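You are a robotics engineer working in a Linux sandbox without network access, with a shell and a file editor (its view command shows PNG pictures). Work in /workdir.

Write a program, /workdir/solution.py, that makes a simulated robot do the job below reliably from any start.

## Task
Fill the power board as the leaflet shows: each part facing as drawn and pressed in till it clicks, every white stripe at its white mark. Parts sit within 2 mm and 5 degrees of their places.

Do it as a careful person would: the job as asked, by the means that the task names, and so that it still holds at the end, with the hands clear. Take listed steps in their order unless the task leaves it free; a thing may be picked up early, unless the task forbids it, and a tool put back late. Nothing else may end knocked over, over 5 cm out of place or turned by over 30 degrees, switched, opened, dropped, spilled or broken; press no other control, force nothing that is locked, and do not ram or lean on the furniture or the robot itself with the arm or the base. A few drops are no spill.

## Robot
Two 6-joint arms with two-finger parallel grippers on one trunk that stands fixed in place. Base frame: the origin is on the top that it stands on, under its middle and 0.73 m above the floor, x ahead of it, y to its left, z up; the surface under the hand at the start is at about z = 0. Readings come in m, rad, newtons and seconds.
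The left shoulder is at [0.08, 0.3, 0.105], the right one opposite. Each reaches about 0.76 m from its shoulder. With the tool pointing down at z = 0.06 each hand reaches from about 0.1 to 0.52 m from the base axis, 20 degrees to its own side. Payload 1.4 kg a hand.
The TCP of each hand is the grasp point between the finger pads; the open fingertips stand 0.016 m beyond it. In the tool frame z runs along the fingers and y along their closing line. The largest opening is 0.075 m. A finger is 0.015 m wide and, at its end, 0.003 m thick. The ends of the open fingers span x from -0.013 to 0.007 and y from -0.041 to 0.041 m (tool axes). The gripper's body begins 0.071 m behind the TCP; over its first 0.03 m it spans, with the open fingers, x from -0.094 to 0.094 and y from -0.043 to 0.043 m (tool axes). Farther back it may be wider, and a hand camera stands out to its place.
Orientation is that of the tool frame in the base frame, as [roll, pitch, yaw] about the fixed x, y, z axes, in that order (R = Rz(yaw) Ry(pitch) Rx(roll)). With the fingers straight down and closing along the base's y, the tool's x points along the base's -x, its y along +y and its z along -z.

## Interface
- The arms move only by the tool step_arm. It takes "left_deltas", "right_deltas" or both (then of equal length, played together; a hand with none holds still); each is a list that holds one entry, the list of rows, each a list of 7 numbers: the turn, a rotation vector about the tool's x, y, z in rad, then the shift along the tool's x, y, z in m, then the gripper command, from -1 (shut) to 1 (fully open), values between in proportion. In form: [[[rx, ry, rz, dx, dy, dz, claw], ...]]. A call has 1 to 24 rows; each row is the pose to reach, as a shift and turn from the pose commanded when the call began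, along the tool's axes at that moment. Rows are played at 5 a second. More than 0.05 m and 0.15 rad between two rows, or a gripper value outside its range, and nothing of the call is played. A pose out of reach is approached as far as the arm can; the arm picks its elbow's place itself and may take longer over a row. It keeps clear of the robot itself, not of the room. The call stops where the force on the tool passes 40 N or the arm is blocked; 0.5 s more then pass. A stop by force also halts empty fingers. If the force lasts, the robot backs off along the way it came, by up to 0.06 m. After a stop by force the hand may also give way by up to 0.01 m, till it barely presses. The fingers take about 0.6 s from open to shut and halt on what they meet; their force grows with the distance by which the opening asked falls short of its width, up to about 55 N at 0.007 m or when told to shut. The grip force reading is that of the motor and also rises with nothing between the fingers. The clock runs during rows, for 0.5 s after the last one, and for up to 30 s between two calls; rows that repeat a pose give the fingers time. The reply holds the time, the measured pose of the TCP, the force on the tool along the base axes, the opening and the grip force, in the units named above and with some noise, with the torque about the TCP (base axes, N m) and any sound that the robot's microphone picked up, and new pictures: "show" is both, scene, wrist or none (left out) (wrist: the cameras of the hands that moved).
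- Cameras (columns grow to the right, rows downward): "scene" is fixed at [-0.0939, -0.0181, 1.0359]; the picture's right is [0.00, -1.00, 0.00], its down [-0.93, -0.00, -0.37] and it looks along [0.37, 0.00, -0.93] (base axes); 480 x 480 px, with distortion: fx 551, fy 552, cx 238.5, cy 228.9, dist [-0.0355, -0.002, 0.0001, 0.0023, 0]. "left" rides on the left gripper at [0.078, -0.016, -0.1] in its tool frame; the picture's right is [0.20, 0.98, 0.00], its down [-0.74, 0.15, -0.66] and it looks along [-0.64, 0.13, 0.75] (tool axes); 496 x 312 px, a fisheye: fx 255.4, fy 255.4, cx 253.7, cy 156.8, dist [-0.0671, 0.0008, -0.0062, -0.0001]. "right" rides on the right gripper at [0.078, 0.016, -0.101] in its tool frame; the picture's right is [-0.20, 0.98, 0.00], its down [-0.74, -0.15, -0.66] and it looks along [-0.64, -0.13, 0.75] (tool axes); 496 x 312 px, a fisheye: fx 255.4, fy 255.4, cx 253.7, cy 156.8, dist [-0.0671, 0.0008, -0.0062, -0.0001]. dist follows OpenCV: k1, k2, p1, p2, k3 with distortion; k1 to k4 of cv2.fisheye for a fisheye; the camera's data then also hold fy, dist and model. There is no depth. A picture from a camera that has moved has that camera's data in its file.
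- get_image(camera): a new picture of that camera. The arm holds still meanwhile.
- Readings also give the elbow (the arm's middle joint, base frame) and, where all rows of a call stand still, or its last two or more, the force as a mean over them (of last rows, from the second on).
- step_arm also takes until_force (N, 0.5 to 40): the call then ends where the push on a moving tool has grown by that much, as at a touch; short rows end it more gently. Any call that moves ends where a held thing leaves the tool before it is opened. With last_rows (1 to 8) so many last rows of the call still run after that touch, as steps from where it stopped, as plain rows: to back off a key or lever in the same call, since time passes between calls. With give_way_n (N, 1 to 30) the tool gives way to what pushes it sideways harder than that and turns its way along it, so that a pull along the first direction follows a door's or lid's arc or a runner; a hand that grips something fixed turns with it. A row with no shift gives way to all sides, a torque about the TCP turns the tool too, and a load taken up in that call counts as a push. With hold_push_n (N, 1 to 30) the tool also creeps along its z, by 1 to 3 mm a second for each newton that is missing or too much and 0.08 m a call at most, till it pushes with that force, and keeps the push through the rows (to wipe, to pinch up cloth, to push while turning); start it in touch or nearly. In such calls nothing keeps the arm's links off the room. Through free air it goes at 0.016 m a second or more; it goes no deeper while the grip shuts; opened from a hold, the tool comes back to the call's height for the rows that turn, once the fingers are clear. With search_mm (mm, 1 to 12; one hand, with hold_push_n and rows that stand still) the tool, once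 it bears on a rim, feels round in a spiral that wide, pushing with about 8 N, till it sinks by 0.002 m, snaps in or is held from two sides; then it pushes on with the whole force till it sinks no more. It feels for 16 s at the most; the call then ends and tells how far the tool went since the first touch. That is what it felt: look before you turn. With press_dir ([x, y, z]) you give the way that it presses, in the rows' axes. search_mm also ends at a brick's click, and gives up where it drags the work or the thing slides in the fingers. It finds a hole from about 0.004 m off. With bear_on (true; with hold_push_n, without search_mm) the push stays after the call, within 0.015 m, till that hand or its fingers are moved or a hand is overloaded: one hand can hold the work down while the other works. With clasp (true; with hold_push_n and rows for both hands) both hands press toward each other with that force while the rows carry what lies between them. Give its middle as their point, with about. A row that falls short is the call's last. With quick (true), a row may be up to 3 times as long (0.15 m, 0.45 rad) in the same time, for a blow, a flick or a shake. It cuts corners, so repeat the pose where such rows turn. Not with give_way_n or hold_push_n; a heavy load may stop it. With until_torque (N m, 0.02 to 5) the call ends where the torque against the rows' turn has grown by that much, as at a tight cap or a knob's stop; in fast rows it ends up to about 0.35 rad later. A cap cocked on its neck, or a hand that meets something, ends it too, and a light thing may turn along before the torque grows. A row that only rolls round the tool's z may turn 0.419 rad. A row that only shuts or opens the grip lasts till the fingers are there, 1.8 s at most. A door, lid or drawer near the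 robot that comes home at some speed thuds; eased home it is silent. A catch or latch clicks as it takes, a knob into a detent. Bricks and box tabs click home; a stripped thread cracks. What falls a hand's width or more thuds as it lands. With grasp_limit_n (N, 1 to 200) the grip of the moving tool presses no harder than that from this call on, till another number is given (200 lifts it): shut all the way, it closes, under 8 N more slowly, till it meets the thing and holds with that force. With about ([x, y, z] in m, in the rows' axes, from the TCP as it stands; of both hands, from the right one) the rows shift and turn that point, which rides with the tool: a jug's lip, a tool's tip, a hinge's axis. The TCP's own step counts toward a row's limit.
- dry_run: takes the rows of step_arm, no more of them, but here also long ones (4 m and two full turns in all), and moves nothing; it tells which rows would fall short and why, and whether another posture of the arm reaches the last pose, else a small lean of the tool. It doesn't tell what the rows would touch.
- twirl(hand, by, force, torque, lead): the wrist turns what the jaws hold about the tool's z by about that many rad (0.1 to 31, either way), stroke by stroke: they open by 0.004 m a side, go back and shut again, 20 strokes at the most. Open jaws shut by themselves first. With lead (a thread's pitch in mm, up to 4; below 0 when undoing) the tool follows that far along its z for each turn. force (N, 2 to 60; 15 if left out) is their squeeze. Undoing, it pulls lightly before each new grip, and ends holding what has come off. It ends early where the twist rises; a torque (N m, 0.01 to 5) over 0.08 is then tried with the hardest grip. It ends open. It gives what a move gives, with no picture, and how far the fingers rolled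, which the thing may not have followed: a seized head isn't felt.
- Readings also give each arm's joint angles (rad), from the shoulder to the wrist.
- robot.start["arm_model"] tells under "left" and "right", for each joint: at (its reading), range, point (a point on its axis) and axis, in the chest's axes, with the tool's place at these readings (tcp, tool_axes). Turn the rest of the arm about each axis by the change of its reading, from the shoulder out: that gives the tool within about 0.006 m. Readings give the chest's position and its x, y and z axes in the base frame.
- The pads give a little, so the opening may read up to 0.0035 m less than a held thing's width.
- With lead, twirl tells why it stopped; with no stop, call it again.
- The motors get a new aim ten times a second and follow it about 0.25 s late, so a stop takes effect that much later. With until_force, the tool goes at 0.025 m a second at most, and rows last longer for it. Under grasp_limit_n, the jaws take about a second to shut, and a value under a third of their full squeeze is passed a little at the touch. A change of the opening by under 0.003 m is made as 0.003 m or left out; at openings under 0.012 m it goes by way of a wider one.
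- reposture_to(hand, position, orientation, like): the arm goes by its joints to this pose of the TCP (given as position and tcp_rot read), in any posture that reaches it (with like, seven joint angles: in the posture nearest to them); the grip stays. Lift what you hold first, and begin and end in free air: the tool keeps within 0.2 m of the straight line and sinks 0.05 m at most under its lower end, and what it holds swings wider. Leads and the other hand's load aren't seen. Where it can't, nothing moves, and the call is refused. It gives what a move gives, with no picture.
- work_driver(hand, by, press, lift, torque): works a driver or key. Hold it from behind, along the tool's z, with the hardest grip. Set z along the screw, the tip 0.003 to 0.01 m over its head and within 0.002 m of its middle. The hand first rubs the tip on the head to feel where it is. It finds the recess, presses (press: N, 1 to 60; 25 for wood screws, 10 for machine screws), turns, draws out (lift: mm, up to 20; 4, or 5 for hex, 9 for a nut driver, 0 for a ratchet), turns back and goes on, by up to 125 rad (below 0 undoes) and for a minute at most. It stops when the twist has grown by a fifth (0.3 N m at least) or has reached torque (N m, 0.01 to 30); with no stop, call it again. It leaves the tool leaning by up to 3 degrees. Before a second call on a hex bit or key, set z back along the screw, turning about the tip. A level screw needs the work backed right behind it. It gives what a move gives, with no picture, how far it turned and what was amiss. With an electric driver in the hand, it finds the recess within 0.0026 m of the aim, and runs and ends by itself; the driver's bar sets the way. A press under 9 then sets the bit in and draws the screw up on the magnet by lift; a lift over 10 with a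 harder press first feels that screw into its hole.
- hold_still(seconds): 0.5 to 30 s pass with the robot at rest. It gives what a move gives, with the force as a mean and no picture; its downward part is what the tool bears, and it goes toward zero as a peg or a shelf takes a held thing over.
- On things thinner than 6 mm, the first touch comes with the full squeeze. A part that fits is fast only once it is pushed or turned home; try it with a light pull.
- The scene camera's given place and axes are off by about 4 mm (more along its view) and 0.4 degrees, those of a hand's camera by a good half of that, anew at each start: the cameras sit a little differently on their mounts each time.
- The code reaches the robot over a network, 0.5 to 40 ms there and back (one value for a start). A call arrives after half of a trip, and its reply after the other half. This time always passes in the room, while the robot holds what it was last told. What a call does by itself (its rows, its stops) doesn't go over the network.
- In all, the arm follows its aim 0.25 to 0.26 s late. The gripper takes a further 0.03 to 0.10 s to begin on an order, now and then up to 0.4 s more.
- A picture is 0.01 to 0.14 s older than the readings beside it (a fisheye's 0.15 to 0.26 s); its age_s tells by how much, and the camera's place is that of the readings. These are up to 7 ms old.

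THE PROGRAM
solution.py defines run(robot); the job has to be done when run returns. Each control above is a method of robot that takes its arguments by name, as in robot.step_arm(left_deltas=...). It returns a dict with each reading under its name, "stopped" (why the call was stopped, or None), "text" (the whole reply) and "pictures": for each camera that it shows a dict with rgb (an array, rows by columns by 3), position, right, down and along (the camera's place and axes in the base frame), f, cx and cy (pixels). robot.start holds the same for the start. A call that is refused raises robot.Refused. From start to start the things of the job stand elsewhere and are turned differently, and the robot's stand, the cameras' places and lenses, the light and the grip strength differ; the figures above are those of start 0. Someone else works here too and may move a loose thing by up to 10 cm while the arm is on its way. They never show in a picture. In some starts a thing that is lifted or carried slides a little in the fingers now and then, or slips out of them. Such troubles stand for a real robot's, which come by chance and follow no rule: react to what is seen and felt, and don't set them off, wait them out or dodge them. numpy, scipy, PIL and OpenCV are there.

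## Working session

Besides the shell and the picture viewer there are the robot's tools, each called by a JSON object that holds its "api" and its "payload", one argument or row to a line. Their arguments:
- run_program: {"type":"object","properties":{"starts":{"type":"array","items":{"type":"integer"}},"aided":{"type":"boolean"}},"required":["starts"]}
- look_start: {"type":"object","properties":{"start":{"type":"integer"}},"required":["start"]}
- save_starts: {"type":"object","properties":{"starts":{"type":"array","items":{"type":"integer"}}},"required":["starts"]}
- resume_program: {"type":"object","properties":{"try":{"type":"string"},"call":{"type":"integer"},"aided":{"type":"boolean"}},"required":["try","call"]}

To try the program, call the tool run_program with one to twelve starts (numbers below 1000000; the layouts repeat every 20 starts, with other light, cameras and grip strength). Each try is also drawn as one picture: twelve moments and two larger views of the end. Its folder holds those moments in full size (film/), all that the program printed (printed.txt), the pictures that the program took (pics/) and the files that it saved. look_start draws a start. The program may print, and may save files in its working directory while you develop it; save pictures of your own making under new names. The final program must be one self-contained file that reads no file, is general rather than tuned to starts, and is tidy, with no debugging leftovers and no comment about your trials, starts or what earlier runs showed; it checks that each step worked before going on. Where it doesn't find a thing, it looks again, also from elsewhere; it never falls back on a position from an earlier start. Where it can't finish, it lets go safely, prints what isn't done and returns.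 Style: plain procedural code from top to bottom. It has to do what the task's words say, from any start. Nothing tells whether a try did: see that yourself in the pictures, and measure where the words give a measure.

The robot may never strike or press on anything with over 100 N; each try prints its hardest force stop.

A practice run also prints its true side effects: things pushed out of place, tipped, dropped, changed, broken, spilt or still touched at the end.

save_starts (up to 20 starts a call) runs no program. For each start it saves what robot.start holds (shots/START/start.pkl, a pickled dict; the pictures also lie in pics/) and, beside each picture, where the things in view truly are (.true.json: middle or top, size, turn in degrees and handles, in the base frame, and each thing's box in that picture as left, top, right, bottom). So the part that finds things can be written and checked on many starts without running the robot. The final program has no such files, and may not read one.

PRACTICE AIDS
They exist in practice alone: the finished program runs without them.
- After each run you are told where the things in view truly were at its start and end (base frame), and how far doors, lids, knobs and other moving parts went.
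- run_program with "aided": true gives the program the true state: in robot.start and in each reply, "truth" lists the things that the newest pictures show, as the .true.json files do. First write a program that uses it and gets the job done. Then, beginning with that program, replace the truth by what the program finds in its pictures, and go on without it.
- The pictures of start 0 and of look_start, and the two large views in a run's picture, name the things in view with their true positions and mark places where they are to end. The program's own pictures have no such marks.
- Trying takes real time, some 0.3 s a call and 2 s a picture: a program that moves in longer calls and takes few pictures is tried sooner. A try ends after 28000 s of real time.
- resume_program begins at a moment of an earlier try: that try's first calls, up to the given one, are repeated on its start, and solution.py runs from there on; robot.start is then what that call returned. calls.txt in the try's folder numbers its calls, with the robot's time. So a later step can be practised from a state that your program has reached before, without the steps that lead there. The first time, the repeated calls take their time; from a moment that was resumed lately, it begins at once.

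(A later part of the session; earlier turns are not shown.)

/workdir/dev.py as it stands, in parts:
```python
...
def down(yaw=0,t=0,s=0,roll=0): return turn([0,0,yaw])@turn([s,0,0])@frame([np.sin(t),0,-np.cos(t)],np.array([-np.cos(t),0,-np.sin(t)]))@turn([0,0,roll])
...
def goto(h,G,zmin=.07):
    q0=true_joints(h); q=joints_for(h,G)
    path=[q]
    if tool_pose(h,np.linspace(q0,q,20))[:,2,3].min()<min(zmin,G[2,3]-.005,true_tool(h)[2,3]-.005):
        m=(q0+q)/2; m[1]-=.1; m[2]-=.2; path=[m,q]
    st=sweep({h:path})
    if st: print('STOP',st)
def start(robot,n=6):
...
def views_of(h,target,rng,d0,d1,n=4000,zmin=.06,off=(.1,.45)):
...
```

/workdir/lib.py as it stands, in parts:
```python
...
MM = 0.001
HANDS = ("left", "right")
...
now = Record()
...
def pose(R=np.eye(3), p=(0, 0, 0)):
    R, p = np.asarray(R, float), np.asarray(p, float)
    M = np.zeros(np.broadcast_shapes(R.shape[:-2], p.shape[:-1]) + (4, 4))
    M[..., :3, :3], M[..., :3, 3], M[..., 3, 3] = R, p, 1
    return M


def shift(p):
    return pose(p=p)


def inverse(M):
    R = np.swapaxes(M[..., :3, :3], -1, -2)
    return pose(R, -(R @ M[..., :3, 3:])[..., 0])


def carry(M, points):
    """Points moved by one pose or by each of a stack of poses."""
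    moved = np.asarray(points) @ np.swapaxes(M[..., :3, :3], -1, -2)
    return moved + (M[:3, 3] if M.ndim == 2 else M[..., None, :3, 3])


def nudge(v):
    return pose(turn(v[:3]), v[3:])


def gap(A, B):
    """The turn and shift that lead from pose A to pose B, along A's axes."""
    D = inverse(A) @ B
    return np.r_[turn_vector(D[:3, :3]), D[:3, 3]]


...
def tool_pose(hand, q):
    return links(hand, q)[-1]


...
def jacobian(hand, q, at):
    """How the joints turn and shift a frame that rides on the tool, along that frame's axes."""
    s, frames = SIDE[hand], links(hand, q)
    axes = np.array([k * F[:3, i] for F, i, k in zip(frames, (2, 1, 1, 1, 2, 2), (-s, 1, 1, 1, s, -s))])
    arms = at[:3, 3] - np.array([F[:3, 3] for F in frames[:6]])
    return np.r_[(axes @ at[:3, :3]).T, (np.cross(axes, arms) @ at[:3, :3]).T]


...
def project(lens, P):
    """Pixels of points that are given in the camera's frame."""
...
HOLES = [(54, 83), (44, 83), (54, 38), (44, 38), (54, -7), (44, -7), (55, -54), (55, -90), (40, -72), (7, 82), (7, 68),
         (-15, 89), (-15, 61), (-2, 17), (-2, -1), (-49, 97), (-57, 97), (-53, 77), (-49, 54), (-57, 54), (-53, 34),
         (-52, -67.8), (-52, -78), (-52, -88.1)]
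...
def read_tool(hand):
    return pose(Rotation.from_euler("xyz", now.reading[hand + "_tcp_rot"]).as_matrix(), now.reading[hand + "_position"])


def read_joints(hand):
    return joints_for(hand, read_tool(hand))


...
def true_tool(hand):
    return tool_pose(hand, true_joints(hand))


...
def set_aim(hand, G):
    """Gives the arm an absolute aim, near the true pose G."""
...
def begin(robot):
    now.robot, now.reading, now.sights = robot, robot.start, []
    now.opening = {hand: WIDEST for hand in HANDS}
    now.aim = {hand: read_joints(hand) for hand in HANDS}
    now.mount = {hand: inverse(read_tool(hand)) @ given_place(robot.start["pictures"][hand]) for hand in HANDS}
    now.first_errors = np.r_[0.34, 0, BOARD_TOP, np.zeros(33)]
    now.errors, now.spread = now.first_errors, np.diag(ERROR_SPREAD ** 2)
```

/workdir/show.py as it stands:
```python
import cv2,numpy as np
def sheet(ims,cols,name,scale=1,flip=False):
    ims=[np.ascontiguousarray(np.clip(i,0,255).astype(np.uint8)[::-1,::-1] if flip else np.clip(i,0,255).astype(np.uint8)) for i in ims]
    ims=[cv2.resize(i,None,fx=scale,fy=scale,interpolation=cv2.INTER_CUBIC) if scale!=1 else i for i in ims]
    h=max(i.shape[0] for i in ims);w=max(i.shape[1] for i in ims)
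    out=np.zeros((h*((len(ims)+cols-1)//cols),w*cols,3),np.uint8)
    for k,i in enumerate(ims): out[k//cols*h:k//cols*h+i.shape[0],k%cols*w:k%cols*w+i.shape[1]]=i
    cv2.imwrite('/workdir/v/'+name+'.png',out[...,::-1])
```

{"api": "run_program", "payload": {
  "starts": [0,5,8,9,10,13,14],
  "aided": true
}}

```text
start 0: the program crashed; ended at 87 s after 86 calls; force stops 0; side effects: none; picture: runs/007_start0/film.png
truly, at the start (base frame, m): striped capacitor middle [0.519, 0.27, 0.018], turned 100.0 degrees; striped capacitor middle [0.243, 0.341, 0.018], turned -178.0 degrees; striped capacitor middle [0.388, 0.305, 0.018], turned 48.0 degrees; board relay middle [0.465, 0.085, 0.008], turned -165.0 degrees; board relay middle [0.235, 0.142, 0.008], turned -107.0 degrees; ring choke middle [0.47, -0.06, 0.008], turned -154.0 degrees; finned rectifier middle [0.359, -0.29, 0.016], turned 151.0 degrees; board transformer middle [0.496, -0.326, 0.022], turned 3.0 degrees; terminal block middle [0.163, -0.032, 0.008], turned 64.0 degrees; cartridge fuse middle [0.206, -0.041, 0.005], turned 95.0 degrees; cartridge fuse middle [0.135, -0.192, 0.005], turned 118.0 degrees; control card middle [0.166, -0.116, 0.006], turned -45.0 degrees; gas nozzle middle [0.36, 0.4, 0.039], turned -90.0 degrees; pink parts pad middle [0.363, 0.187, 0.006], turned -94.0 degrees; grey parts pad middle [0.35, -0.205, 0.011], turned -90.0 degrees; fan housing middle [0.36, -0.405, 0.021], turned -90.0 degrees
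truly, at the end (base frame, m): striped capacitor middle [0.519, 0.27, 0.018], turned 100.0 degrees; striped capacitor middle [0.243, 0.341, 0.018], turned -178.0 degrees; board relay middle [0.465, 0.085, 0.008], turned -165.0 degrees; board relay middle [0.235, 0.142, 0.008], turned -107.0 degrees; ring choke middle [0.47, -0.06, 0.008], turned -154.0 degrees; finned rectifier middle [0.359, -0.29, 0.016], turned 151.0 degrees; board transformer middle [0.496, -0.326, 0.022], turned 3.0 degrees; terminal block middle [0.163, -0.032, 0.008], turned 64.0 degrees; cartridge fuse middle [0.206, -0.041, 0.005], turned 95.0 degrees; cartridge fuse middle [0.135, -0.192, 0.005], turned 118.0 degrees; control card middle [0.166, -0.116, 0.006], turned -45.0 degrees; grey parts pad middle [0.35, -0.205, 0.011], turned -90.0 degrees; pink parts pad middle [0.363, 0.187, 0.006], turned -94.0 degrees; power board leaflet middle [0.624, 0.0, 0.133], turned -90.0 degrees; fan housing middle [0.36, -0.405, 0.021], turned -90.0 degrees; rivet rack middle [0.24, -0.44, 0.008], turned -90.0 degrees
left 62 left 68 left 6 left 6 left 71 left 2 right 53 right 3 right 50 right 57 right 64 right 62 [ 0.3493  0.0007  0.0162  0.0067 -0.0247  0.0287  0.0223  0.0098 -0.003  -0.031   0.0011 -0.0007  0.0017 -0.0016  0.0064 -0.0034 -0.0043  0.0033  0.0105  0.0013 -0.0092  0.0006  0.0348 -0.0208
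 -0.0132  0.0051 -0.0067 -0.0021 -0.0002 -0.0014  0.      0.0018  0.0002  0.0027  0.0116  0.0141]
Traceback (most recent call last):
  File "solution.py", line 5, in run
    try: run2(robot)
         ~~~~^^^^^^^
  File "solution.py", line 20, in run2
    R=down(.75,t,s_,roll); goto('right',pose(R,c-R@[-.03,0,-.06])); snap('left','g')
                           ~~~~^^^^^^^^^^^^^^^^^^^^^^^^^^^^^^^^^^^
  File "/workdir/dev.py", line 17, in goto
    st=sweep({h:path})
  File "/workdir/lib.py", line 524, in sweep
    return play({hand: aims_along(hand, path, 0.07, 0.28) for hand, path in paths.items()}, opening, quick=True)
  File "/workdir/lib.py", line 494, in play
    if note(now.robot.step_arm(**deltas, **options))["stopped"]:
            ~~~~~~~~~~~~~~~~~~^^^^^^^^^^^^^^^^^^^^^
Refused: row 1 steps farther than a row can; nothing moved

start 5: the program crashed; ended at 74 s after 60 calls; force stops 0; side effects: none; picture: runs/007_start5/film.png
truly, at the start (base frame, m): striped capacitor middle [0.2, 0.14, 0.018], turned -99.0 degrees; striped capacitor middle [0.503, 0.092, 0.018], turned 127.0 degrees; striped capacitor middle [0.348, 0.305, 0.018], turned 139.0 degrees; board relay middle [0.509, 0.267, 0.008], turned -119.0 degrees; board relay middle [0.471, 0.019, 0.008], turned -179.0 degrees; ring choke middle [0.258, 0.147, 0.028], turned -118.0 degrees; finned rectifier middle [0.16, -0.22, 0.013], turned -138.0 degrees; board transformer middle [0.462, -0.305, 0.022], turned -134.0 degrees; terminal block middle [0.209, 0.0, 0.008], turned -141.0 degrees; cartridge fuse middle [0.255, 0.023, 0.005], turned 88.0 degrees; cartridge fuse middle [0.382, -0.302, 0.005], turned -40.0 degrees; control card middle [0.183, -0.091, 0.006], turned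 166.0 degrees; gas nozzle middle [0.36, 0.4, 0.039], turned -90.0 degrees; pink parts pad middle [0.346, 0.207, 0.006], turned -93.0 degrees; grey parts pad middle [0.35, -0.205, 0.011], turned -90.0 degrees; fan housing middle [0.36, -0.405, 0.021], turned -90.0 degrees
truly, at the end (base frame, m): striped capacitor middle [0.2, 0.14, 0.018], turned -99.0 degrees; striped capacitor middle [0.503, 0.092, 0.018], turned 127.0 degrees; striped capacitor middle [0.348, 0.305, 0.018], turned 139.0 degrees; board relay middle [0.509, 0.267, 0.008], turned -119.0 degrees; board relay middle [0.471, 0.019, 0.008], turned -179.0 degrees; ring choke middle [0.247, 0.156, 0.028], turned -122.0 degrees; finned rectifier middle [0.16, -0.22, 0.013], turned -138.0 degrees; board transformer middle [0.462, -0.305, 0.022], turned -134.0 degrees; terminal block middle [0.209, 0.0, 0.008], turned -141.0 degrees; cartridge fuse middle [0.255, 0.023, 0.005], turned 88.0 degrees; cartridge fuse middle [0.382, -0.302, 0.005], turned -40.0 degrees; control card middle [0.183, -0.091, 0.006], turned 166.0 degrees; gas nozzle middle [0.36, 0.4, 0.039], turned -90.0 degrees; push rivet middle [0.24, -0.372, 0.014], turned -90.0 degrees; copper contact tip middle [0.26, 0.455, 0.021], turned -90.0 degrees; contact tip rack middle [0.26, 0.455, 0.006], turned -90.0 degrees
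left 61 left 64 left 3 left 2 left 64 left 37 right 61 right 22 right 0 right 61 right 3 right 3 [ 0.3667 -0.0049  0.0199 -0.0227  0.0061  0.0203 -0.0224 -0.0584 -0.0047 -0.0253  0.0028 -0.0015  0.0038 -0.004  -0.0014 -0.0038 -0.0001  0.003   0.0108  0.0027 -0.0377  0.0055 -0.0093 -0.0049
 -0.0057  0.0739 -0.0031  0.0001 -0.      0.002  -0.0012 -0.001  -0.0016 -0.0001 -0.0002  0.0033]
Traceback (most recent call last):
  File "solution.py", line 5, in run
    try: run2(robot)
         ~~~~^^^^^^^
  File "solution.py", line 32, in run2
    goto(h,pose(down(0,.3),[.33,.36*SIDE[h],.15]))
    ~~~~^^^^^^^^^^^^^^^^^^^^^^^^^^^^^^^^^^^^^^^^^^
  File "/workdir/dev.py", line 17, in goto
    st=sweep({h:path})
  File "/workdir/lib.py", line 524, in sweep
    return play({hand: aims_along(hand, path, 0.07, 0.28) for hand, path in paths.items()}, opening, quick=True)
  File "/workdir/lib.py", line 494, in play
    if note(now.robot.step_arm(**deltas, **options))["stopped"]:
            ~~~~~~~~~~~~~~~~~~^^^^^^^^^^^^^^^^^^^^^
Refused: row 1 steps farther than a row can; nothing moved

start 8: the program ran to its end; ended at 73 s after 60 calls; force stops 0; side effects: none; picture: runs/007_start8/film.png
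truly, at the start (base frame, m): striped capacitor middle [0.169, 0.128, 0.018], turned 75.0 degrees; striped capacitor middle [0.349, 0.337, 0.018], turned 96.0 degrees; striped capacitor middle [0.278, 0.324, 0.018], turned -166.0 degrees; board relay middle [0.5, 0.195, 0.008], turned 116.0 degrees; board relay middle [0.194, -0.021, 0.008], turned -109.0 degrees; ring choke middle [0.478, 0.259, 0.008], turned 47.0 degrees; finned rectifier middle [0.18, -0.12, 0.013], turned 81.0 degrees; board transformer middle [0.465, 0.018, 0.022], turned -111.0 degrees; terminal block middle [0.134, -0.23, 0.008], turned -174.0 degrees; cartridge fuse middle [0.246, -0.053, 0.005], turned 11.0 degrees; cartridge fuse middle [0.506, -0.301, 0.005], turned 178.0 degrees; control card middle [0.237, 0.1, 0.006], turned 167.0 degrees; gas nozzle middle [0.36, 0.4, 0.039], turned -90.0 degrees; pink parts pad middle [0.35, 0.205, 0.006], turned -90.0 degrees; grey parts pad middle [0.35, -0.205, 0.011], turned -90.0 degrees; fan housing middle [0.36, -0.405, 0.021], turned -90.0 degrees
truly, at the end (base frame, m): striped capacitor middle [0.169, 0.128, 0.018], turned 75.0 degrees; striped capacitor middle [0.349, 0.337, 0.018], turned 96.0 degrees; striped capacitor middle [0.278, 0.324, 0.018], turned -166.0 degrees; board relay middle [0.5, 0.195, 0.008], turned 116.0 degrees; board relay middle [0.194, -0.021, 0.008], turned -109.0 degrees; ring choke middle [0.478, 0.259, 0.008], turned 47.0 degrees; finned rectifier middle [0.18, -0.12, 0.013], turned 81.0 degrees; board transformer middle [0.465, 0.018, 0.022], turned -111.0 degrees; terminal block middle [0.134, -0.23, 0.008], turned -174.0 degrees; cartridge fuse middle [0.246, -0.053, 0.005], turned 11.0 degrees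; cartridge fuse middle [0.506, -0.301, 0.005], turned 178.0 degrees; control card middle [0.237, 0.1, 0.006], turned 167.0 degrees; gas nozzle middle [0.36, 0.4, 0.039], turned -90.0 degrees; fan housing middle [0.36, -0.405, 0.021], turned -90.0 degrees; push rivet middle [0.24, -0.372, 0.014], turned -90.0 degrees; push rivet middle [0.24, -0.417, 0.014], turned -90.0 degrees
left 60 left 59 left 56 left 55 left 59 left 56 right 62 right 18 right 1 right 7 right 69 right 1 [ 0.3469  0.0025  0.0192  0.006   0.0012  0.008   0.005   0.0138  0.0163 -0.0625 -0.0023  0.0019  0.0039 -0.0007 -0.001   0.0036 -0.0002  0.0043  0.008   0.0122  0.0154  0.0232 -0.0224  0.0308
  0.0487 -0.0065 -0.0054 -0.0029 -0.0027 -0.0002 -0.0021 -0.0001 -0.0047  0.003   0.0106 -0.0003]

start 9: the program ran to its end; ended at 68 s after 60 calls; force stops 0; side effects: none; picture: runs/007_start9/film.png
truly, at the start (base frame, m): striped capacitor middle [0.532, 0.284, 0.018], turned 168.0 degrees; striped capacitor middle [0.247, 0.049, 0.018], turned -72.0 degrees; striped capacitor middle [0.504, 0.003, 0.018], turned 141.0 degrees; board relay middle [0.337, 0.322, 0.008], turned -23.0 degrees; board relay middle [0.209, 0.289, 0.008], turned -97.0 degrees; ring choke middle [0.253, -0.053, 0.008], turned -4.0 degrees; finned rectifier middle [0.468, -0.099, 0.013], turned -36.0 degrees; board transformer middle [0.486, -0.174, 0.016], turned -99.0 degrees; terminal block middle [0.093, -0.095, 0.008], turned 96.0 degrees; cartridge fuse middle [0.49, -0.252, 0.005], turned -106.0 degrees; cartridge fuse middle [0.167, 0.166, 0.005], turned 77.0 degrees; control card middle [0.175, -0.171, 0.006], turned -140.0 degrees; gas nozzle middle [0.36, 0.4, 0.039], turned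 -90.0 degrees; pink parts pad middle [0.35, 0.205, 0.006], turned -90.0 degrees; grey parts pad middle [0.35, -0.205, 0.011], turned -90.0 degrees; fan housing middle [0.36, -0.405, 0.021], turned -90.0 degrees
truly, at the end (base frame, m): striped capacitor middle [0.532, 0.284, 0.018], turned 168.0 degrees; striped capacitor middle [0.247, 0.049, 0.018], turned -72.0 degrees; striped capacitor middle [0.504, 0.003, 0.018], turned 141.0 degrees; board relay middle [0.337, 0.322, 0.008], turned -23.0 degrees; board relay middle [0.209, 0.289, 0.008], turned -97.0 degrees; ring choke middle [0.253, -0.053, 0.008], turned -4.0 degrees; finned rectifier middle [0.468, -0.099, 0.013], turned -36.0 degrees; board transformer middle [0.486, -0.174, 0.016], turned -99.0 degrees; terminal block middle [0.093, -0.095, 0.008], turned 96.0 degrees; cartridge fuse middle [0.49, -0.252, 0.005], turned -106.0 degrees; cartridge fuse middle [0.167, 0.166, 0.005], turned 77.0 degrees; control card middle [0.175, -0.171, 0.006], turned -140.0 degrees; gas nozzle middle [0.36, 0.4, 0.039], turned -90.0 degrees; fan housing middle [0.36, -0.405, 0.021], turned -90.0 degrees; push rivet middle [0.24, -0.372, 0.014], turned -90.0 degrees; push rivet middle [0.24, -0.417, 0.014], turned -90.0 degrees
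left 59 left 59 left 61 left 55 left 59 left 58 right 65 right 61 right 2 right 61 right 2 right 3 [ 0.3456  0.0126  0.0202  0.0306 -0.0236  0.0033  0.0092  0.0576  0.0616  0.0254 -0.0069  0.0035  0.0038 -0.0013 -0.0012 -0.0019 -0.0002  0.0037  0.0062  0.01    0.0297  0.0224 -0.0257  0.0198
  0.0016 -0.0073 -0.0014  0.0002  0.0004 -0.0004 -0.0003  0.0006 -0.0015  0.      0.001   0.0019]

start 10: the program crashed; ended at 43 s after 41 calls; force stops 0; side effects: none; picture: runs/007_start10/film.png
truly, at the start (base frame, m): striped capacitor middle [0.477, 0.037, 0.018], turned -4.0 degrees; striped capacitor middle [0.205, 0.177, 0.018], turned 78.0 degrees; striped capacitor middle [0.477, 0.136, 0.018], turned 57.0 degrees; board relay middle [0.413, 0.332, 0.008], turned 25.0 degrees; board relay middle [0.182, 0.264, 0.008], turned 15.0 degrees; ring choke middle [0.152, 0.091, 0.008], turned 39.0 degrees; finned rectifier middle [0.338, -0.304, 0.013], turned -130.0 degrees; board transformer middle [0.469, -0.112, 0.022], turned 73.0 degrees; terminal block middle [0.226, -0.051, 0.008], turned -17.0 degrees; cartridge fuse middle [0.184, 0.003, 0.005], turned 80.0 degrees; cartridge fuse middle [0.106, -0.12, 0.005], turned 153.0 degrees; control card middle [0.475, -0.032, 0.006], turned -144.0 degrees; gas nozzle middle [0.36, 0.4, 0.039], turned -90.0 degrees; pink parts pad middle [0.35, 0.205, 0.006], turned -90.0 degrees; grey parts pad middle [0.35, -0.205, 0.011], turned -90.0 degrees; fan housing middle [0.36, -0.405, 0.021], turned -90.0 degrees
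truly, at the end (base frame, m): striped capacitor middle [0.477, 0.037, 0.018], turned -4.0 degrees; striped capacitor middle [0.205, 0.177, 0.018], turned 78.0 degrees; striped capacitor middle [0.477, 0.136, 0.018], turned 57.0 degrees; board relay middle [0.182, 0.264, 0.008], turned 15.0 degrees; ring choke middle [0.152, 0.091, 0.008], turned 39.0 degrees; finned rectifier middle [0.338, -0.304, 0.013], turned -130.0 degrees; board transformer middle [0.469, -0.112, 0.022], turned 73.0 degrees; terminal block middle [0.226, -0.051, 0.008], turned -17.0 degrees; cartridge fuse middle [0.184, 0.003, 0.005], turned 80.0 degrees; cartridge fuse middle [0.106, -0.12, 0.005], turned 153.0 degrees; control card middle [0.475, -0.032, 0.006], turned -144.0 degrees; fan housing middle [0.36, -0.405, 0.021], turned -90.0 degrees; push rivet middle [0.24, -0.372, 0.014], turned -90.0 degrees; push rivet middle [0.24, -0.417, 0.014], turned -90.0 degrees; power board leaflet middle [0.637, 0.014, 0.133], turned -94.0 degrees; rivet rack middle [0.24, -0.44, 0.008], turned -90.0 degrees
left 62 left 62 left 3 left 65 left 56 left 47 right 57 right 4 right 55 right 0 right 62 right 1 [ 0.3567 -0.0022  0.0187 -0.012   0.0151  0.0079  0.0013 -0.0363  0.0385  0.0114 -0.0041  0.0034  0.0049 -0.002   0.0008 -0.0043 -0.0002  0.0041  0.0059  0.0206 -0.0086  0.0025  0.0134 -0.0234
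  0.0107  0.0299 -0.0001  0.0015  0.0025 -0.0004 -0.0006 -0.0004 -0.0021  0.0044  0.0116  0.0031]
Traceback (most recent call last):
  File "solution.py", line 5, in run
    try: run2(robot)
         ~~~~^^^^^^^
  File "solution.py", line 31, in run2
    goto(h,G[i]); snap(h,x)
    ~~~~^^^^^^^^
  File "/workdir/dev.py", line 17, in goto
    st=sweep({h:path})
  File "/workdir/lib.py", line 524, in sweep
    return play({hand: aims_along(hand, path, 0.07, 0.28) for hand, path in paths.items()}, opening, quick=True)
  File "/workdir/lib.py", line 494, in play
    if note(now.robot.step_arm(**deltas, **options))["stopped"]:
            ~~~~~~~~~~~~~~~~~~^^^^^^^^^^^^^^^^^^^^^
Refused: row 1 steps farther than a row can; nothing moved

start 13: the program crashed; ended at 41 s after 37 calls; force stops 0; side effects: none; picture: runs/007_start13/film.png
truly, at the start (base frame, m): striped capacitor middle [0.452, 0.328, 0.018], turned 166.0 degrees; striped capacitor middle [0.162, 0.268, 0.018], turned 171.0 degrees; striped capacitor middle [0.131, 0.056, 0.018], turned 119.0 degrees; board relay middle [0.198, -0.025, 0.008], turned -171.0 degrees; board relay middle [0.477, -0.082, 0.008], turned -165.0 degrees; ring choke middle [0.185, 0.148, 0.008], turned 117.0 degrees; finned rectifier middle [0.236, -0.096, 0.013], turned 143.0 degrees; board transformer middle [0.225, -0.195, 0.022], turned 67.0 degrees; terminal block middle [0.545, -0.306, 0.008], turned -157.0 degrees; cartridge fuse middle [0.487, -0.24, 0.017], turned 125.0 degrees; cartridge fuse middle [0.217, -0.295, 0.005], turned -58.0 degrees; control card middle [0.343, -0.299, 0.006], turned -96.0 degrees; gas nozzle middle [0.36, 0.4, 0.039], turned -90.0 degrees; pink parts pad middle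 [0.35, 0.205, 0.006], turned -90.0 degrees; grey parts pad middle [0.399, -0.195, 0.011], turned -88.0 degrees; fan housing middle [0.36, -0.405, 0.021], turned -90.0 degrees
truly, at the end (base frame, m): striped capacitor middle [0.452, 0.328, 0.018], turned 166.0 degrees; striped capacitor middle [0.162, 0.268, 0.018], turned 171.0 degrees; striped capacitor middle [0.131, 0.056, 0.018], turned 119.0 degrees; board relay middle [0.198, -0.025, 0.008], turned -171.0 degrees; board relay middle [0.477, -0.082, 0.008], turned -165.0 degrees; ring choke middle [0.185, 0.148, 0.008], turned 117.0 degrees; finned rectifier middle [0.236, -0.096, 0.013], turned 143.0 degrees; board transformer middle [0.225, -0.195, 0.022], turned 67.0 degrees; terminal block middle [0.545, -0.306, 0.008], turned -157.0 degrees; cartridge fuse middle [0.487, -0.24, 0.017], turned 125.0 degrees; cartridge fuse middle [0.217, -0.295, 0.005], turned -58.0 degrees; control card middle [0.343, -0.299, 0.006], turned -96.0 degrees; fan housing middle [0.36, -0.405, 0.021], turned -90.0 degrees; push rivet middle [0.24, -0.372, 0.014], turned -90.0 degrees; push rivet middle [0.24, -0.417, 0.014], turned -90.0 degrees; rivet rack middle [0.24, -0.44, 0.008], turned -90.0 degrees
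left 61 left 60 left 63 left 53 left 56 left 43 right 63 right 56 right 2 right 63 right 1 right 0 [ 0.3483  0.0083  0.0208  0.0316 -0.0532 -0.0008  0.0253  0.0384 -0.0401  0.015  -0.0015  0.0045  0.0017  0.0018  0.0012 -0.0018  0.0009  0.0043  0.0108  0.0057  0.0236  0.0069 -0.0127  0.0054
  0.0173  0.0156 -0.0036  0.0005  0.0008  0.0001 -0.0004  0.0012 -0.0008 -0.0001  0.0001  0.001 ]
Traceback (most recent call last):
  File "solution.py", line 5, in run
    try: run2(robot)
         ~~~~^^^^^^^
  File "solution.py", line 31, in run2
    goto(h,G[i]); snap(h,x)
    ~~~~^^^^^^^^
  File "/workdir/dev.py", line 17, in goto
    st=sweep({h:path})
  File "/workdir/lib.py", line 524, in sweep
    return play({hand: aims_along(hand, path, 0.07, 0.28) for hand, path in paths.items()}, opening, quick=True)
  File "/workdir/lib.py", line 494, in play
    if note(now.robot.step_arm(**deltas, **options))["stopped"]:
            ~~~~~~~~~~~~~~~~~~^^^^^^^^^^^^^^^^^^^^^
Refused: row 1 steps farther than a row can; nothing moved

start 14: the program ran to its end; ended at 70 s after 60 calls; force stops 0; side effects: none; picture: runs/007_start14/film.png
truly, at the start (base frame, m): striped capacitor middle [0.444, 0.237, 0.018], turned -40.0 degrees; striped capacitor middle [0.157, -0.07, 0.018], turned 85.0 degrees; striped capacitor middle [0.452, 0.031, 0.022], turned -58.0 degrees; board relay middle [0.327, 0.215, 0.008], turned 173.0 degrees; board relay middle [0.487, -0.065, 0.008], turned -119.0 degrees; ring choke middle [0.419, 0.128, 0.026], turned 44.0 degrees; finned rectifier middle [0.513, -0.367, 0.013], turned -78.0 degrees; board transformer middle [0.501, -0.141, 0.022], turned 89.0 degrees; terminal block middle [0.123, -0.173, 0.008], turned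 117.0 degrees; cartridge fuse middle [0.219, -0.114, 0.005], turned -32.0 degrees; cartridge fuse middle [0.353, -0.415, 0.005], turned -154.0 degrees; control card middle [0.176, -0.28, 0.006], turned -159.0 degrees; gas nozzle middle [0.36, 0.3, 0.039], turned -90.0 degrees; grey parts pad middle [0.35, -0.305, 0.011], turned -90.0 degrees; copper contact tip middle [0.26, 0.355, 0.021], turned -90.0 degrees; contact tip rack middle [0.26, 0.355, 0.006], turned -90.0 degrees
truly, at the end (base frame, m): striped capacitor middle [0.444, 0.237, 0.018], turned -40.0 degrees; striped capacitor middle [0.157, -0.07, 0.018], turned 85.0 degrees; striped capacitor middle [0.452, 0.031, 0.022], turned -58.0 degrees; board relay middle [0.327, 0.215, 0.008], turned 173.0 degrees; board relay middle [0.487, -0.065, 0.008], turned -119.0 degrees; ring choke middle [0.419, 0.128, 0.026], turned 44.0 degrees; finned rectifier middle [0.513, -0.367, 0.013], turned -78.0 degrees; board transformer middle [0.501, -0.141, 0.022], turned 89.0 degrees; terminal block middle [0.123, -0.173, 0.008], turned 117.0 degrees; cartridge fuse middle [0.219, -0.114, 0.005], turned -32.0 degrees; cartridge fuse middle [0.353, -0.415, 0.005], turned -154.0 degrees; control card middle [0.176, -0.28, 0.006], turned -159.0 degrees; gas nozzle middle [0.36, 0.3, 0.039], turned -90.0 degrees; copper contact tip middle [0.26, 0.355, 0.021], turned -90.0 degrees; grey parts pad middle [0.35, -0.305, 0.011], turned -90.0 degrees; contact tip rack middle [0.26, 0.355, 0.006], turned -90.0 degrees
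left 53 left 55 left 54 left 1 left 1 left 51 right 65 right 1 right 62 right 1 right 1 right 72 [ 0.3563 -0.0985  0.0171 -0.0032 -0.0315  0.0091  0.0107 -0.0063 -0.0367 -0.0761 -0.0064  0.0032  0.0081 -0.0032 -0.0007  0.0014  0.0003  0.004   0.0116  0.0014 -0.0079  0.0392 -0.0372  0.0168
  0.0069 -0.029   0.0028 -0.0026 -0.0002 -0.0026  0.0001  0.0041 -0.0011 -0.0036 -0.0058  0.0095]
```

```bash
cd /workdir
cat > t3.py <<'EOF'
from dev import *
from show import *
ims=[]
for s in (9,14):
    D=pickle.load(open(f'runs/007_start{s}/log.pkl','rb'))
    for l in D['log'][:12]:
        if l['marks']<10:
            im=l['rgb'].copy(); P=project(l['lens'],carry(inverse(l['camera'])@l['board'],np.c_[np.array(HOLES)*MM,np.zeros(24)]))
            for p in P: cv2.circle(im,tuple(p.round().astype(int)),1,(255,0,0),-1)
            ims.append(im); print(s,l['hand'],l['q'])
sheet(ims,4,'a')
for s in (0,10,13):
    D=pickle.load(open(f'runs/007_start{s}/log.pkl','rb'))
    for l in D['log'][-3:]: print(s,l['qs'])
EOF
python3 t3.py; tail -4 runs/007_start10/calls.txt; head -12 runs/007_start9/calls.txt | tr '\n' ';'
```

```text
9 right [ 0.6633  0.5243  1.1414  1.3526  1.3669 -0.5398]
9 right [0.4545 0.3994 1.3121 1.3312 1.1627 0.6046]
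9 right [0.8628 0.5499 1.1391 1.3909 1.8189 1.1235]
14 left [ 1.1893  0.5985  1.1494  1.0998  2.0088 -0.1363]
14 left [ 1.1839  0.4032  1.3055  1.0915  1.9521 -0.4064]
14 right [ 0.9171 -0.0418  2.0447  0.7484  1.952  -0.4238]
14 right [ 0.7162 -0.1428  1.9076  1.0275  1.7001  0.471 ]
14 right [0.2448 0.133  1.6391 1.2975 1.1524 0.5623]
0 {'left': array([0.7008, 0.1278, 1.4422, 1.0351, 0.8142, 0.5361]), 'right': array([ 0.6576, -0.2794,  2.1904,  0.6748,  1.539 ,  0.7551])}
0 {'left': array([0.7005, 0.1284, 1.4408, 1.0362, 0.8141, 0.5359]), 'right': array([ 0.6497, -0.301 ,  2.2178,  0.6705,  1.5379,  1.2346])}
0 {'left': array([0.7006, 0.129 , 1.4396, 1.0366, 0.8141, 0.5359]), 'right': array([ 0.6505, -0.3212,  2.2506,  0.6535,  1.5371,  1.7134])}
10 {'left': array([0.3423, 0.6568, 1.1462, 0.8375, 1.4657, 0.0886]), 'right': array([-0.2238, -0.1001,  1.7849,  1.163 ,  1.4902, -0.2508])}
10 {'left': array([0.3453, 0.8221, 0.839 , 1.1565, 1.7268, 0.3563]), 'right': array([-0.2238, -0.1001,  1.7849,  1.163 ,  1.4902, -0.2508])}
10 {'left': array([0.2332, 1.0884, 0.2686, 1.4422, 1.7602, 0.3616]), 'right': array([-0.2238, -0.1002,  1.7853,  1.1626,  1.4902, -0.2508])}
13 {'left': array([ 0.8058, -0.0462,  2.2062,  0.9226,  0.6364, -0.992 ]), 'right': array([-0.2432, -0.1021,  1.8147,  1.1322,  1.4847, -0.2307])}
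13 {'left': array([ 0.8054, -0.0455,  2.2045,  0.9246,  0.6336, -0.9953]), 'right': array([-0.2433, -0.1025,  1.815 ,  1.1323,  1.4846, -0.2308])}
13 {'left': array([ 0.765 , -0.5486,  2.3859,  0.9749,  1.0403, -0.5823]), 'right': array([-0.2429, -0.1026,  1.8155,  1.1319,  1.4847, -0.2304])}
37 41.9 s step_arm
38 41.9 s get_image
39 42.9 s step_arm
40 42.9 s get_image
1 1.1 s reposture_to;2 2.1 s reposture_to;3 4.1 s step_arm;4 4.1 s get_image;5 6.2 s step_arm;6 6.2 s get_image;7 8.7 s step_arm;8 8.7 s get_image;9 10.3 s step_arm;10 10.3 s get_image;11 12.2 s step_arm;12 12.2 s get_image;
```

View /workdir/v/a.png

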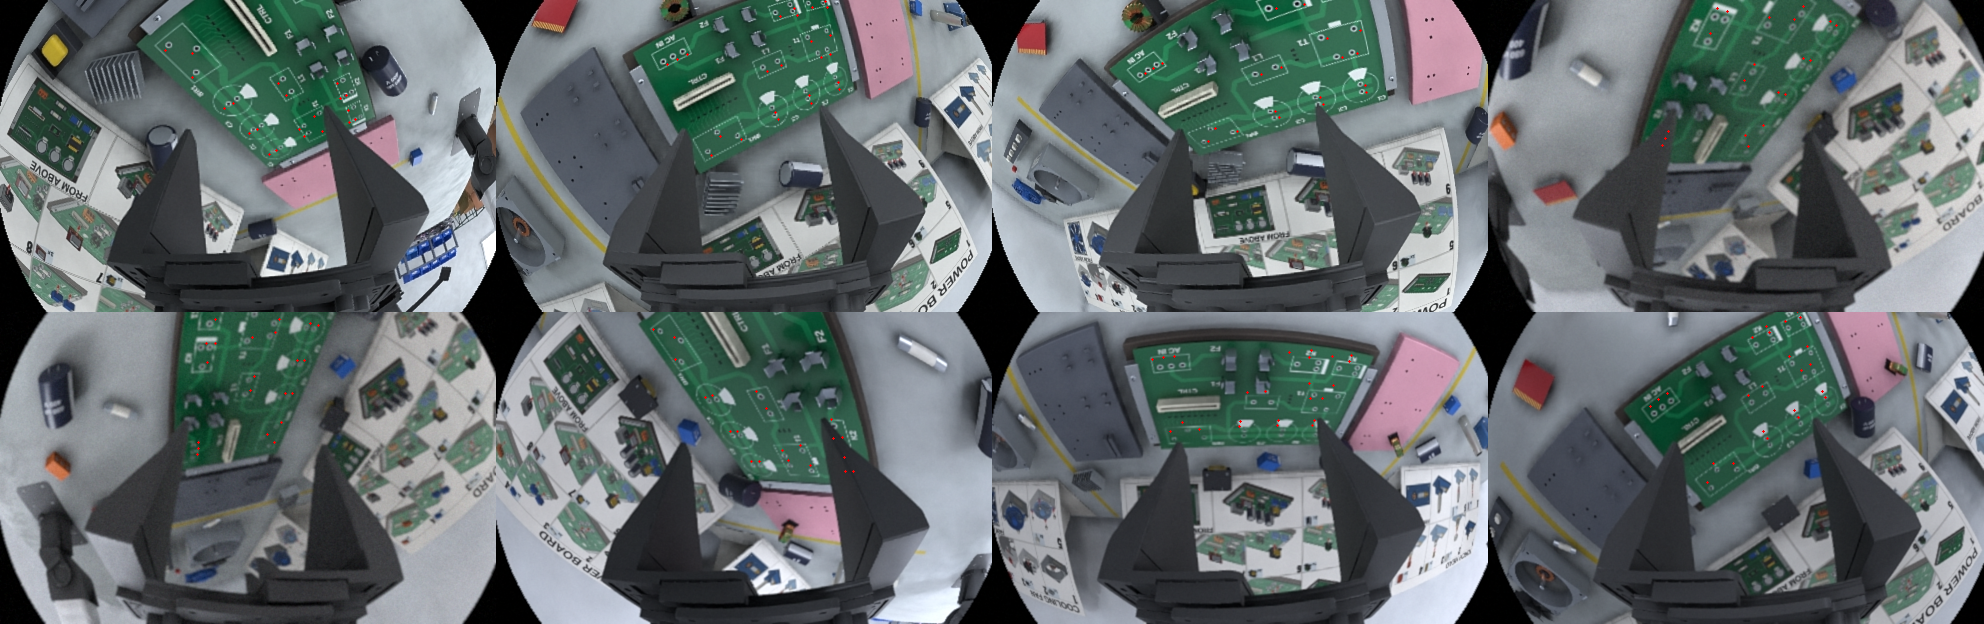

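```bash
cd /workdir; cat > t4.py <<'EOF'
from dev import *
import fake
rng=np.random.default_rng(0)
st=pickle.load(open('shots/0/start.pkl','rb'))
R=fake.Robot(st); begin(R)
G,a=views_of('left',np.array([.3,.2,0]),rng,.18,.25)
for g in G[:200]: goto('left',g)
print(np.array(R.mx).max(0),np.percentile(R.mx,50,axis=0))
EOF
cat > fake.py <<'EOF'
from lib import *
class Robot:
    def __init__(s,st): s.start=st; s.r=dict(st); s.mx=[]; s.G={h:pose(Rotation.from_euler('xyz',st[h+'_tcp_rot']).as_matrix(),st[h+'_position']) for h in HANDS}
    def step_arm(s,**k):
        for h in HANDS:
            if h+'_deltas' in k:
                rows=np.array(k[h+'_deltas'][0]); Ms=[np.eye(4)]+[nudge(r[:6]) for r in rows]
                d=np.array([gap(a,b) for a,b in zip(Ms,Ms[1:])]); n=np.c_[np.linalg.norm(d[:,:3],axis=1),np.linalg.norm(d[:,3:],axis=1)]
                s.mx.append([*n[0],*n.max(0),np.linalg.norm(np.diff(rows[:,:3],axis=0),axis=1).max() if len(rows)>1 else 0,len(rows)])
                s.G[h]=s.G[h]@Ms[-1]; s.r[h+'_position']=s.G[h][:3,3]; s.r[h+'_tcp_rot']=Rotation.from_matrix(s.G[h][:3,:3]).as_euler('xyz')
        return dict(s.r)
EOF
python3 t4.py; python3 - <<'EOF'
import sys; sys.path.insert(0,'/workdir')
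from dev import *
import json
for s in (5,10,13):
    D=pickle.load(open(f'/workdir/runs/007_start{s}/log.pkl','rb')); l=D['log'][-1]
    print(l['tag']['centre'],l['tools']['left'][:3,3],l['tools']['left'][:3,2],np.array(l['tag']['centre'])-l['camera'][:3,3],project(l['lens'],carry(inverse(l['camera']),l['tag']['centre'])))
EOF
```

```text
[ 0.1882  0.0354  0.3048  0.0584  6.232  16.    ] [0.1446 0.0094 0.254  0.0174 0.2544 8.    ]
[0.16, -0.22, 0.013] [0.3237 0.4026 0.1735] [ 0.2553  0.0959 -0.9621] [ 0.0661  0.1055 -0.1556] [279.034   -4.6485]
[0.477, 0.037, 0.018] [0.5798 0.1903 0.0962] [ 0.3971  0.1319 -0.9082] [ 0.0076 -0.1103 -0.1371] [-1110.2819 -1693.3663]
[0.162, 0.268, 0.018] [0.1337 0.1444 0.089 ] [-0.1824 -0.5543 -0.8121] [ 0.0438  0.0047 -0.1192] [451.9425 -35.9969]
```

```bash
cd /workdir; cat >> dev.py <<'EOF'
TRACE=open('trace.txt','w') if 'runs' in __import__('os').getcwd() else None
_note=lib.note
def note(r):
    _note(r)
    if TRACE:
        extra=[l for l in r['text'].split('\n') if not l.startswith(('t:','left_','right_','chest'))]
        print(r['t'],r['stopped'],extra,*[(h[0],((read_joints(h)-now.aim[h])*1000).round().tolist(),r[h+'_ft_force'],r[h+'_width']) for h in HANDS],file=TRACE,flush=True)
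    return r
lib.note=note
EOF
cat > solution.py <<'EOF'
import sys
sys.path.insert(0,'/workdir')
from dev import *
def run(robot):
    begin(robot); h='left'
    set_aim(h,pose(down(0,.3),[.36,.32,.15]))
    rng=np.random.default_rng(0)
    for c in ([.45,.05,0],[.16,.27,0],[.13,.05,0],[.3,.3,0]):
        G,a=views_of(h,np.array(c),rng,.17,.22,4000,.06)
        for g in G[:6]:
            q0=now.aim[h]
            goto(h,g); print('from',q0,'to',now.aim[h],'turn',np.linalg.norm(gap(tool_pose(h,q0),g)[:3]).round(2),file=TRACE)
            if abs(read_joints(h)-now.aim[h]).max()>.05:
                note(robot.hold_still(seconds=1)); set_aim(h,true_tool(h))
EOF
```

```text
(no output)
```

{"api": "run_program", "payload": {
  "starts": [10]
}}

```text
start 10: the program crashed; ended at 28 s after 16 calls; force stops 0; side effects: none; picture: runs/008_start10/film.png
truly, at the start (base frame, m): striped capacitor middle [0.477, 0.037, 0.018], turned -4.0 degrees; striped capacitor middle [0.205, 0.177, 0.018], turned 78.0 degrees; striped capacitor middle [0.477, 0.136, 0.018], turned 57.0 degrees; board relay middle [0.413, 0.332, 0.008], turned 25.0 degrees; board relay middle [0.182, 0.264, 0.008], turned 15.0 degrees; ring choke middle [0.152, 0.091, 0.008], turned 39.0 degrees; finned rectifier middle [0.338, -0.304, 0.013], turned -130.0 degrees; board transformer middle [0.469, -0.112, 0.022], turned 73.0 degrees; terminal block middle [0.226, -0.051, 0.008], turned -17.0 degrees; cartridge fuse middle [0.184, 0.003, 0.005], turned 80.0 degrees; cartridge fuse middle [0.106, -0.12, 0.005], turned 153.0 degrees; control card middle [0.475, -0.032, 0.006], turned -144.0 degrees; gas nozzle middle [0.36, 0.4, 0.039], turned -90.0 degrees; pink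 parts pad middle [0.35, 0.205, 0.006], turned -90.0 degrees; grey parts pad middle [0.35, -0.205, 0.011], turned -90.0 degrees; fan housing middle [0.36, -0.405, 0.021], turned -90.0 degrees
truly, at the end (base frame, m): striped capacitor middle [0.477, 0.037, 0.018], turned -4.0 degrees; striped capacitor middle [0.184, 0.193, 0.018], turned 162.0 degrees; striped capacitor middle [0.477, 0.136, 0.018], turned 57.0 degrees; board relay middle [0.413, 0.332, 0.008], turned 25.0 degrees; ring choke middle [0.152, 0.091, 0.008], turned 39.0 degrees; finned rectifier middle [0.338, -0.304, 0.013], turned -130.0 degrees; board transformer middle [0.469, -0.112, 0.022], turned 73.0 degrees; terminal block middle [0.226, -0.051, 0.008], turned -17.0 degrees; cartridge fuse middle [0.184, 0.003, 0.005], turned 80.0 degrees; cartridge fuse middle [0.106, -0.12, 0.005], turned 153.0 degrees; control card middle [0.475, -0.032, 0.006], turned -144.0 degrees; grey parts pad middle [0.35, -0.205, 0.011], turned -90.0 degrees; fan housing middle [0.36, -0.405, 0.021], turned -90.0 degrees; push rivet middle [0.24, -0.372, 0.014], turned -90.0 degrees; push rivet middle [0.24, -0.417, 0.014], turned -90.0 degrees; pink parts pad middle [0.35, 0.205, 0.006], turned -90.0 degrees
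Traceback (most recent call last):
  File "solution.py", line 14, in run
    note(robot.hold_still(seconds=1)); set_aim(h,true_tool(h))
                                       ~~~~~~~^^^^^^^^^^^^^^^^
  File "/workdir/lib.py", line 543, in set_aim
    note(now.robot.reposture_to(hand=hand, position=G[:3, 3].tolist(), orientation=Rotation.from_matrix(G[:3, :3]).as_euler("xyz").tolist()))
         ~~~~~~~~~~~~~~~~~~~~~~^^^^^^^^^^^^^^^^^^^^^^^^^^^^^^^^^^^^^^^^^^^^^^^^^^^^^^^^^^^^^^^^^^^^^^^^^^^^^^^^^^^^^^^^^^^^^^^^^^^^^^^^^^^^^
Refused: it found no way there; nothing moved
```

```bash
cd /workdir; sed "s/('r'.*//" runs/008_start10/trace.txt | cut -c1-220 | head -60
```

```text
1.0 None [] ('l', [-73.0, -443.0, 364.0, -221.0, -2.0, -63.0], [0.6, -0.1, 1.9], 0.075) 
3.6 None ["left joints allow a turn about the tool's z of: [0.698, -3.491]"] ('l', [-4.0, -15.0, 9.0, -11.0, 7.0, 13.0], [-6.6, 3.9, -2.0], 0.075) 
from [-0.0682  0.0024  1.7143  1.1256  1.5507 -0.0651] to [ 0.5109  0.7042  1.0381  1.3212  1.3809 -1.2553] turn 1.75
5.9 None ["left joints allow a turn about the tool's z of: [2.793, -1.396]"] ('l', [-8.0, 30.0, -13.0, 11.0, -15.0, -15.0], [4.5, -4.4, 0.6], 0.075) 
from [ 0.5109  0.7042  1.0381  1.3212  1.3809 -1.2553] to [0.7498 0.5154 1.3114 1.0664 2.0748 0.5803] turn 1.71
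8.4 None ["left joints allow a turn about the tool's z of: [0.524, -3.665]"] ('l', [8.0, 29.0, -13.0, 9.0, 16.0, 17.0], [5.4, -2.4, 0.9], 0.075) 
from [0.7498 0.5154 1.3114 1.0664 2.0748 0.5803] to [ 0.3783  0.4597  1.4499  0.8465  1.0442 -1.4356] turn 1.8
10.0 None ["left joints allow a turn about the tool's z of: [1.047, -3.142]"] ('l', [-2.0, -32.0, 37.0, -24.0, -18.0, -10.0], [-5.5, 4.3, -1.9], 0.075) 
from [ 0.3783  0.4597  1.4499  0.8465  1.0442 -1.4356] to [ 0.6685  0.545   1.257   1.0993  1.6005 -0.9606] turn 0.54
12.9 None ["left joints allow a turn about the tool's z of: [3.316, -0.698]"] ('l', [9.0, 17.0, -13.0, 18.0, 16.0, -16.0], [4.2, -3.3, 1.3], 0.075) 
from [ 0.6685  0.545   1.257   1.0993  1.6005 -0.9606] to [0.4149 0.4828 1.4119 0.8452 1.3593 1.2422] turn 2.42
15.4 None ["left joints allow a turn about the tool's z of: [1.571, -2.618]"] ('l', [-2.0, 19.0, -14.0, 19.0, -2.0, 17.0], [5.1, -0.7, 0.0], 0.075) 
from [0.4149 0.4828 1.4119 0.8452 1.3593 1.2422] to [ 0.4847  0.0446  2.0881  0.215   1.5475 -0.4298] turn 1.79
17.8 None ["left joints allow a turn about the tool's z of: [1.396, -2.269]"] ('l', [-12.0, -6.0, -12.0, -20.0, -10.0, 7.0], [0.9, 0.2, 1.6], 0.075) 
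from [ 0.4847  0.0446  2.0881  0.215   1.5475 -0.4298] to [ 1.1614  0.2937  2.0895  1.4432  1.9712 -0.5036] turn 1.62
19.7 None ["left hand out of reach, approached as far as the arm can: row 7 (row 7: the arm would meet the robot's body; short by 0.01 m and 0.244 rad)", "left joints allow a turn about the tool's z of: [0.698, -1.222]"]
from [ 1.1614  0.2937  2.0895  1.4432  1.9712 -0.5036] to [-0.1621 -0.4436  2.3644  1.3222  1.5418  0.1241] turn 2.14
21.2 None [] ('l', [459.0, 255.0, -112.0, 44.0, 149.0, -209.0], [2.1, -1.1, 1.6], 0.075) 
21.9 None [] ('l', [459.0, 254.0, -112.0, 45.0, 150.0, -209.0], [-0.5, 0.6, -0.3], 0.075) 
23.5 None ["left joints allow a turn about the tool's z of: [2.094, -1.047]"] ('l', [5.0, 6.0, 17.0, -12.0, -14.0, -15.0], [-0.1, -0.7, -2.5], 0.075) 
from [ 0.2995 -0.1874  2.2523  1.3669  1.6923 -0.0858] to [ 0.1998 -0.2399  2.1395  1.4553  1.7648  0.4497] turn 0.62
25.2 None ["left joints allow a turn about the tool's z of: [0.349, -0.175]"] ('l', [1.0, 9.0, -17.0, 13.0, -14.0, -10.0], [0.4, -0.4, 1.3], 0.075) 
from [ 0.1998 -0.2399  2.1395  1.4553  1.7648  0.4497] to [ 0.8677 -0.8701  2.4625  1.3049  1.9436  0.7639] turn 0.65
26.3 None ["left hand out of reach, approached as far as the arm can: row 3 (row 3: the arm would meet the robot's body; short by 0.001 m and 0.14 rad)", "left joints allow a turn about the tool's z of: [0.0, -0.524]"] (
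from [ 0.8677 -0.8701  2.4625  1.3049  1.9436  0.7639] to [ 1.0875 -0.2223  2.2803  1.3664  1.6768 -0.9294] turn 2.06
27.8 None [] ('l', [-158.0, -472.0, 128.0, -36.0, 195.0, 1300.0], [0.8, 1.6, -1.9], 0.075) 
```

```bash
cd /workdir
cat > t5.py <<'EOF'
from dev import *
for s in (0,20,10):
  L=pickle.load(open(f'runs/004_start{s}/log.pkl','rb'))
  for h in HANDS:
   for kinds in (('pic','hold'),('small','far')):
    A=[];B=[]
    for l in L:
        if l['h']!=h or l['k'] not in kinds: continue
        now.reading=r=l['r']; q=read_joints(h); G=read_tool(h)
        tau=jacobian(h,q,shift(G[:3,3])).T@np.r_[r[h+'_torque'],r[h+'_ft_force']]
        A.append(tau);B.append(l['qc']-q)
    A=np.array(A);B=np.array(B)
    k=(A*B).sum(0)/(B*B).sum(0)
    print(s,h,kinds[0],k.round(1),'resid',((A/k-B).std(0)*1000).round(1),'bias',((A/k-B).mean(0)*1000).round(1))
EOF
python3 t5.py
```

```text
0 left pic [ -21.3   25.9 -100.    98.    -3.9   -5.3] resid [12.   8.1  4.1  6.3 33.  31. ] bias [-3.8  5.5  2.4  1.2  9.2  3.4]
0 left small [-13.7  25.6 -90.6  67.5   0.8  -1.7] resid [ 17.1   8.5   4.1   6.6 139.7  75.1] bias [-0.3  4.2  1.7  2.  13.4  7.2]
0 right pic [-11.6   4.8 -71.6  42.   -0.8   1.8] resid [ 24.  107.    6.6  15.5 123.5  50.5] bias [ 2.1 36.2 -0.2  4.9 20.4 -9.4]
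0 right small [ -2.    7.7 -77.   36.3  -1.7   0.6] resid [110.8  76.3   8.3  20.6  37.3 174.6] bias [ 20.9  24.4  -1.9   8.3  -3.  -45.8]
20 left pic [-51.6  18.9 -81.1  56.3   1.5  -2. ] resid [ 5.  15.8  6.2 13.6 73.8 59.9] bias [  0.2  10.8   1.4   3.3 -11.  -13.6]
20 left small [-26.2  23.1 -85.6  56.7   1.5  -1.3] resid [ 9.5 10.6  4.4  9.6 57.9 68. ] bias [-0.8  5.4  2.9  1.3 -1.7 -5.5]
20 right pic [-29.9  17.5 -92.6  78.5  -2.8   5.1] resid [15.1 19.   5.8  9.9 31.5 17.9] bias [-6.3 10.5  1.5  1.8 20.8  4.7]
20 right small [-23.2  16.2 -82.4  57.6  -0.9   2.3] resid [ 19.2  21.8   5.3  10.9 101.   43.9] bias [-6.7  6.8  2.   1.3 45.5  8.2]
10 left pic [-33.   21.  -89.2  72.1  -0.7   1. ] resid [ 10.7  16.    5.8   8.4 111.4 135.5] bias [0.2 0.2 0.6 2.3 2.8 4.4]
10 left small [-20.5  23.4 -93.   63.6   2.4  -1. ] resid [ 12.4  12.8   4.5   8.2  46.3 114.4] bias [ 2.7  4.4  1.3  1.1 12.3 14.2]
10 right pic [-12.6  20.2 -91.5  57.4  -1.   -5.5] resid [22.9 11.9  6.8 14.8 99.6 25.5] bias [ 2.3 11.6 -0.6  3.8 -5.8  3.6]
10 right small [-25.   22.  -99.9  56.1   1.8  -3. ] resid [ 9.7 10.9  5.7 16.5 54.4 53.2] bias [ 3.8 11.4  0.   2.3 20.5 12.7]
```

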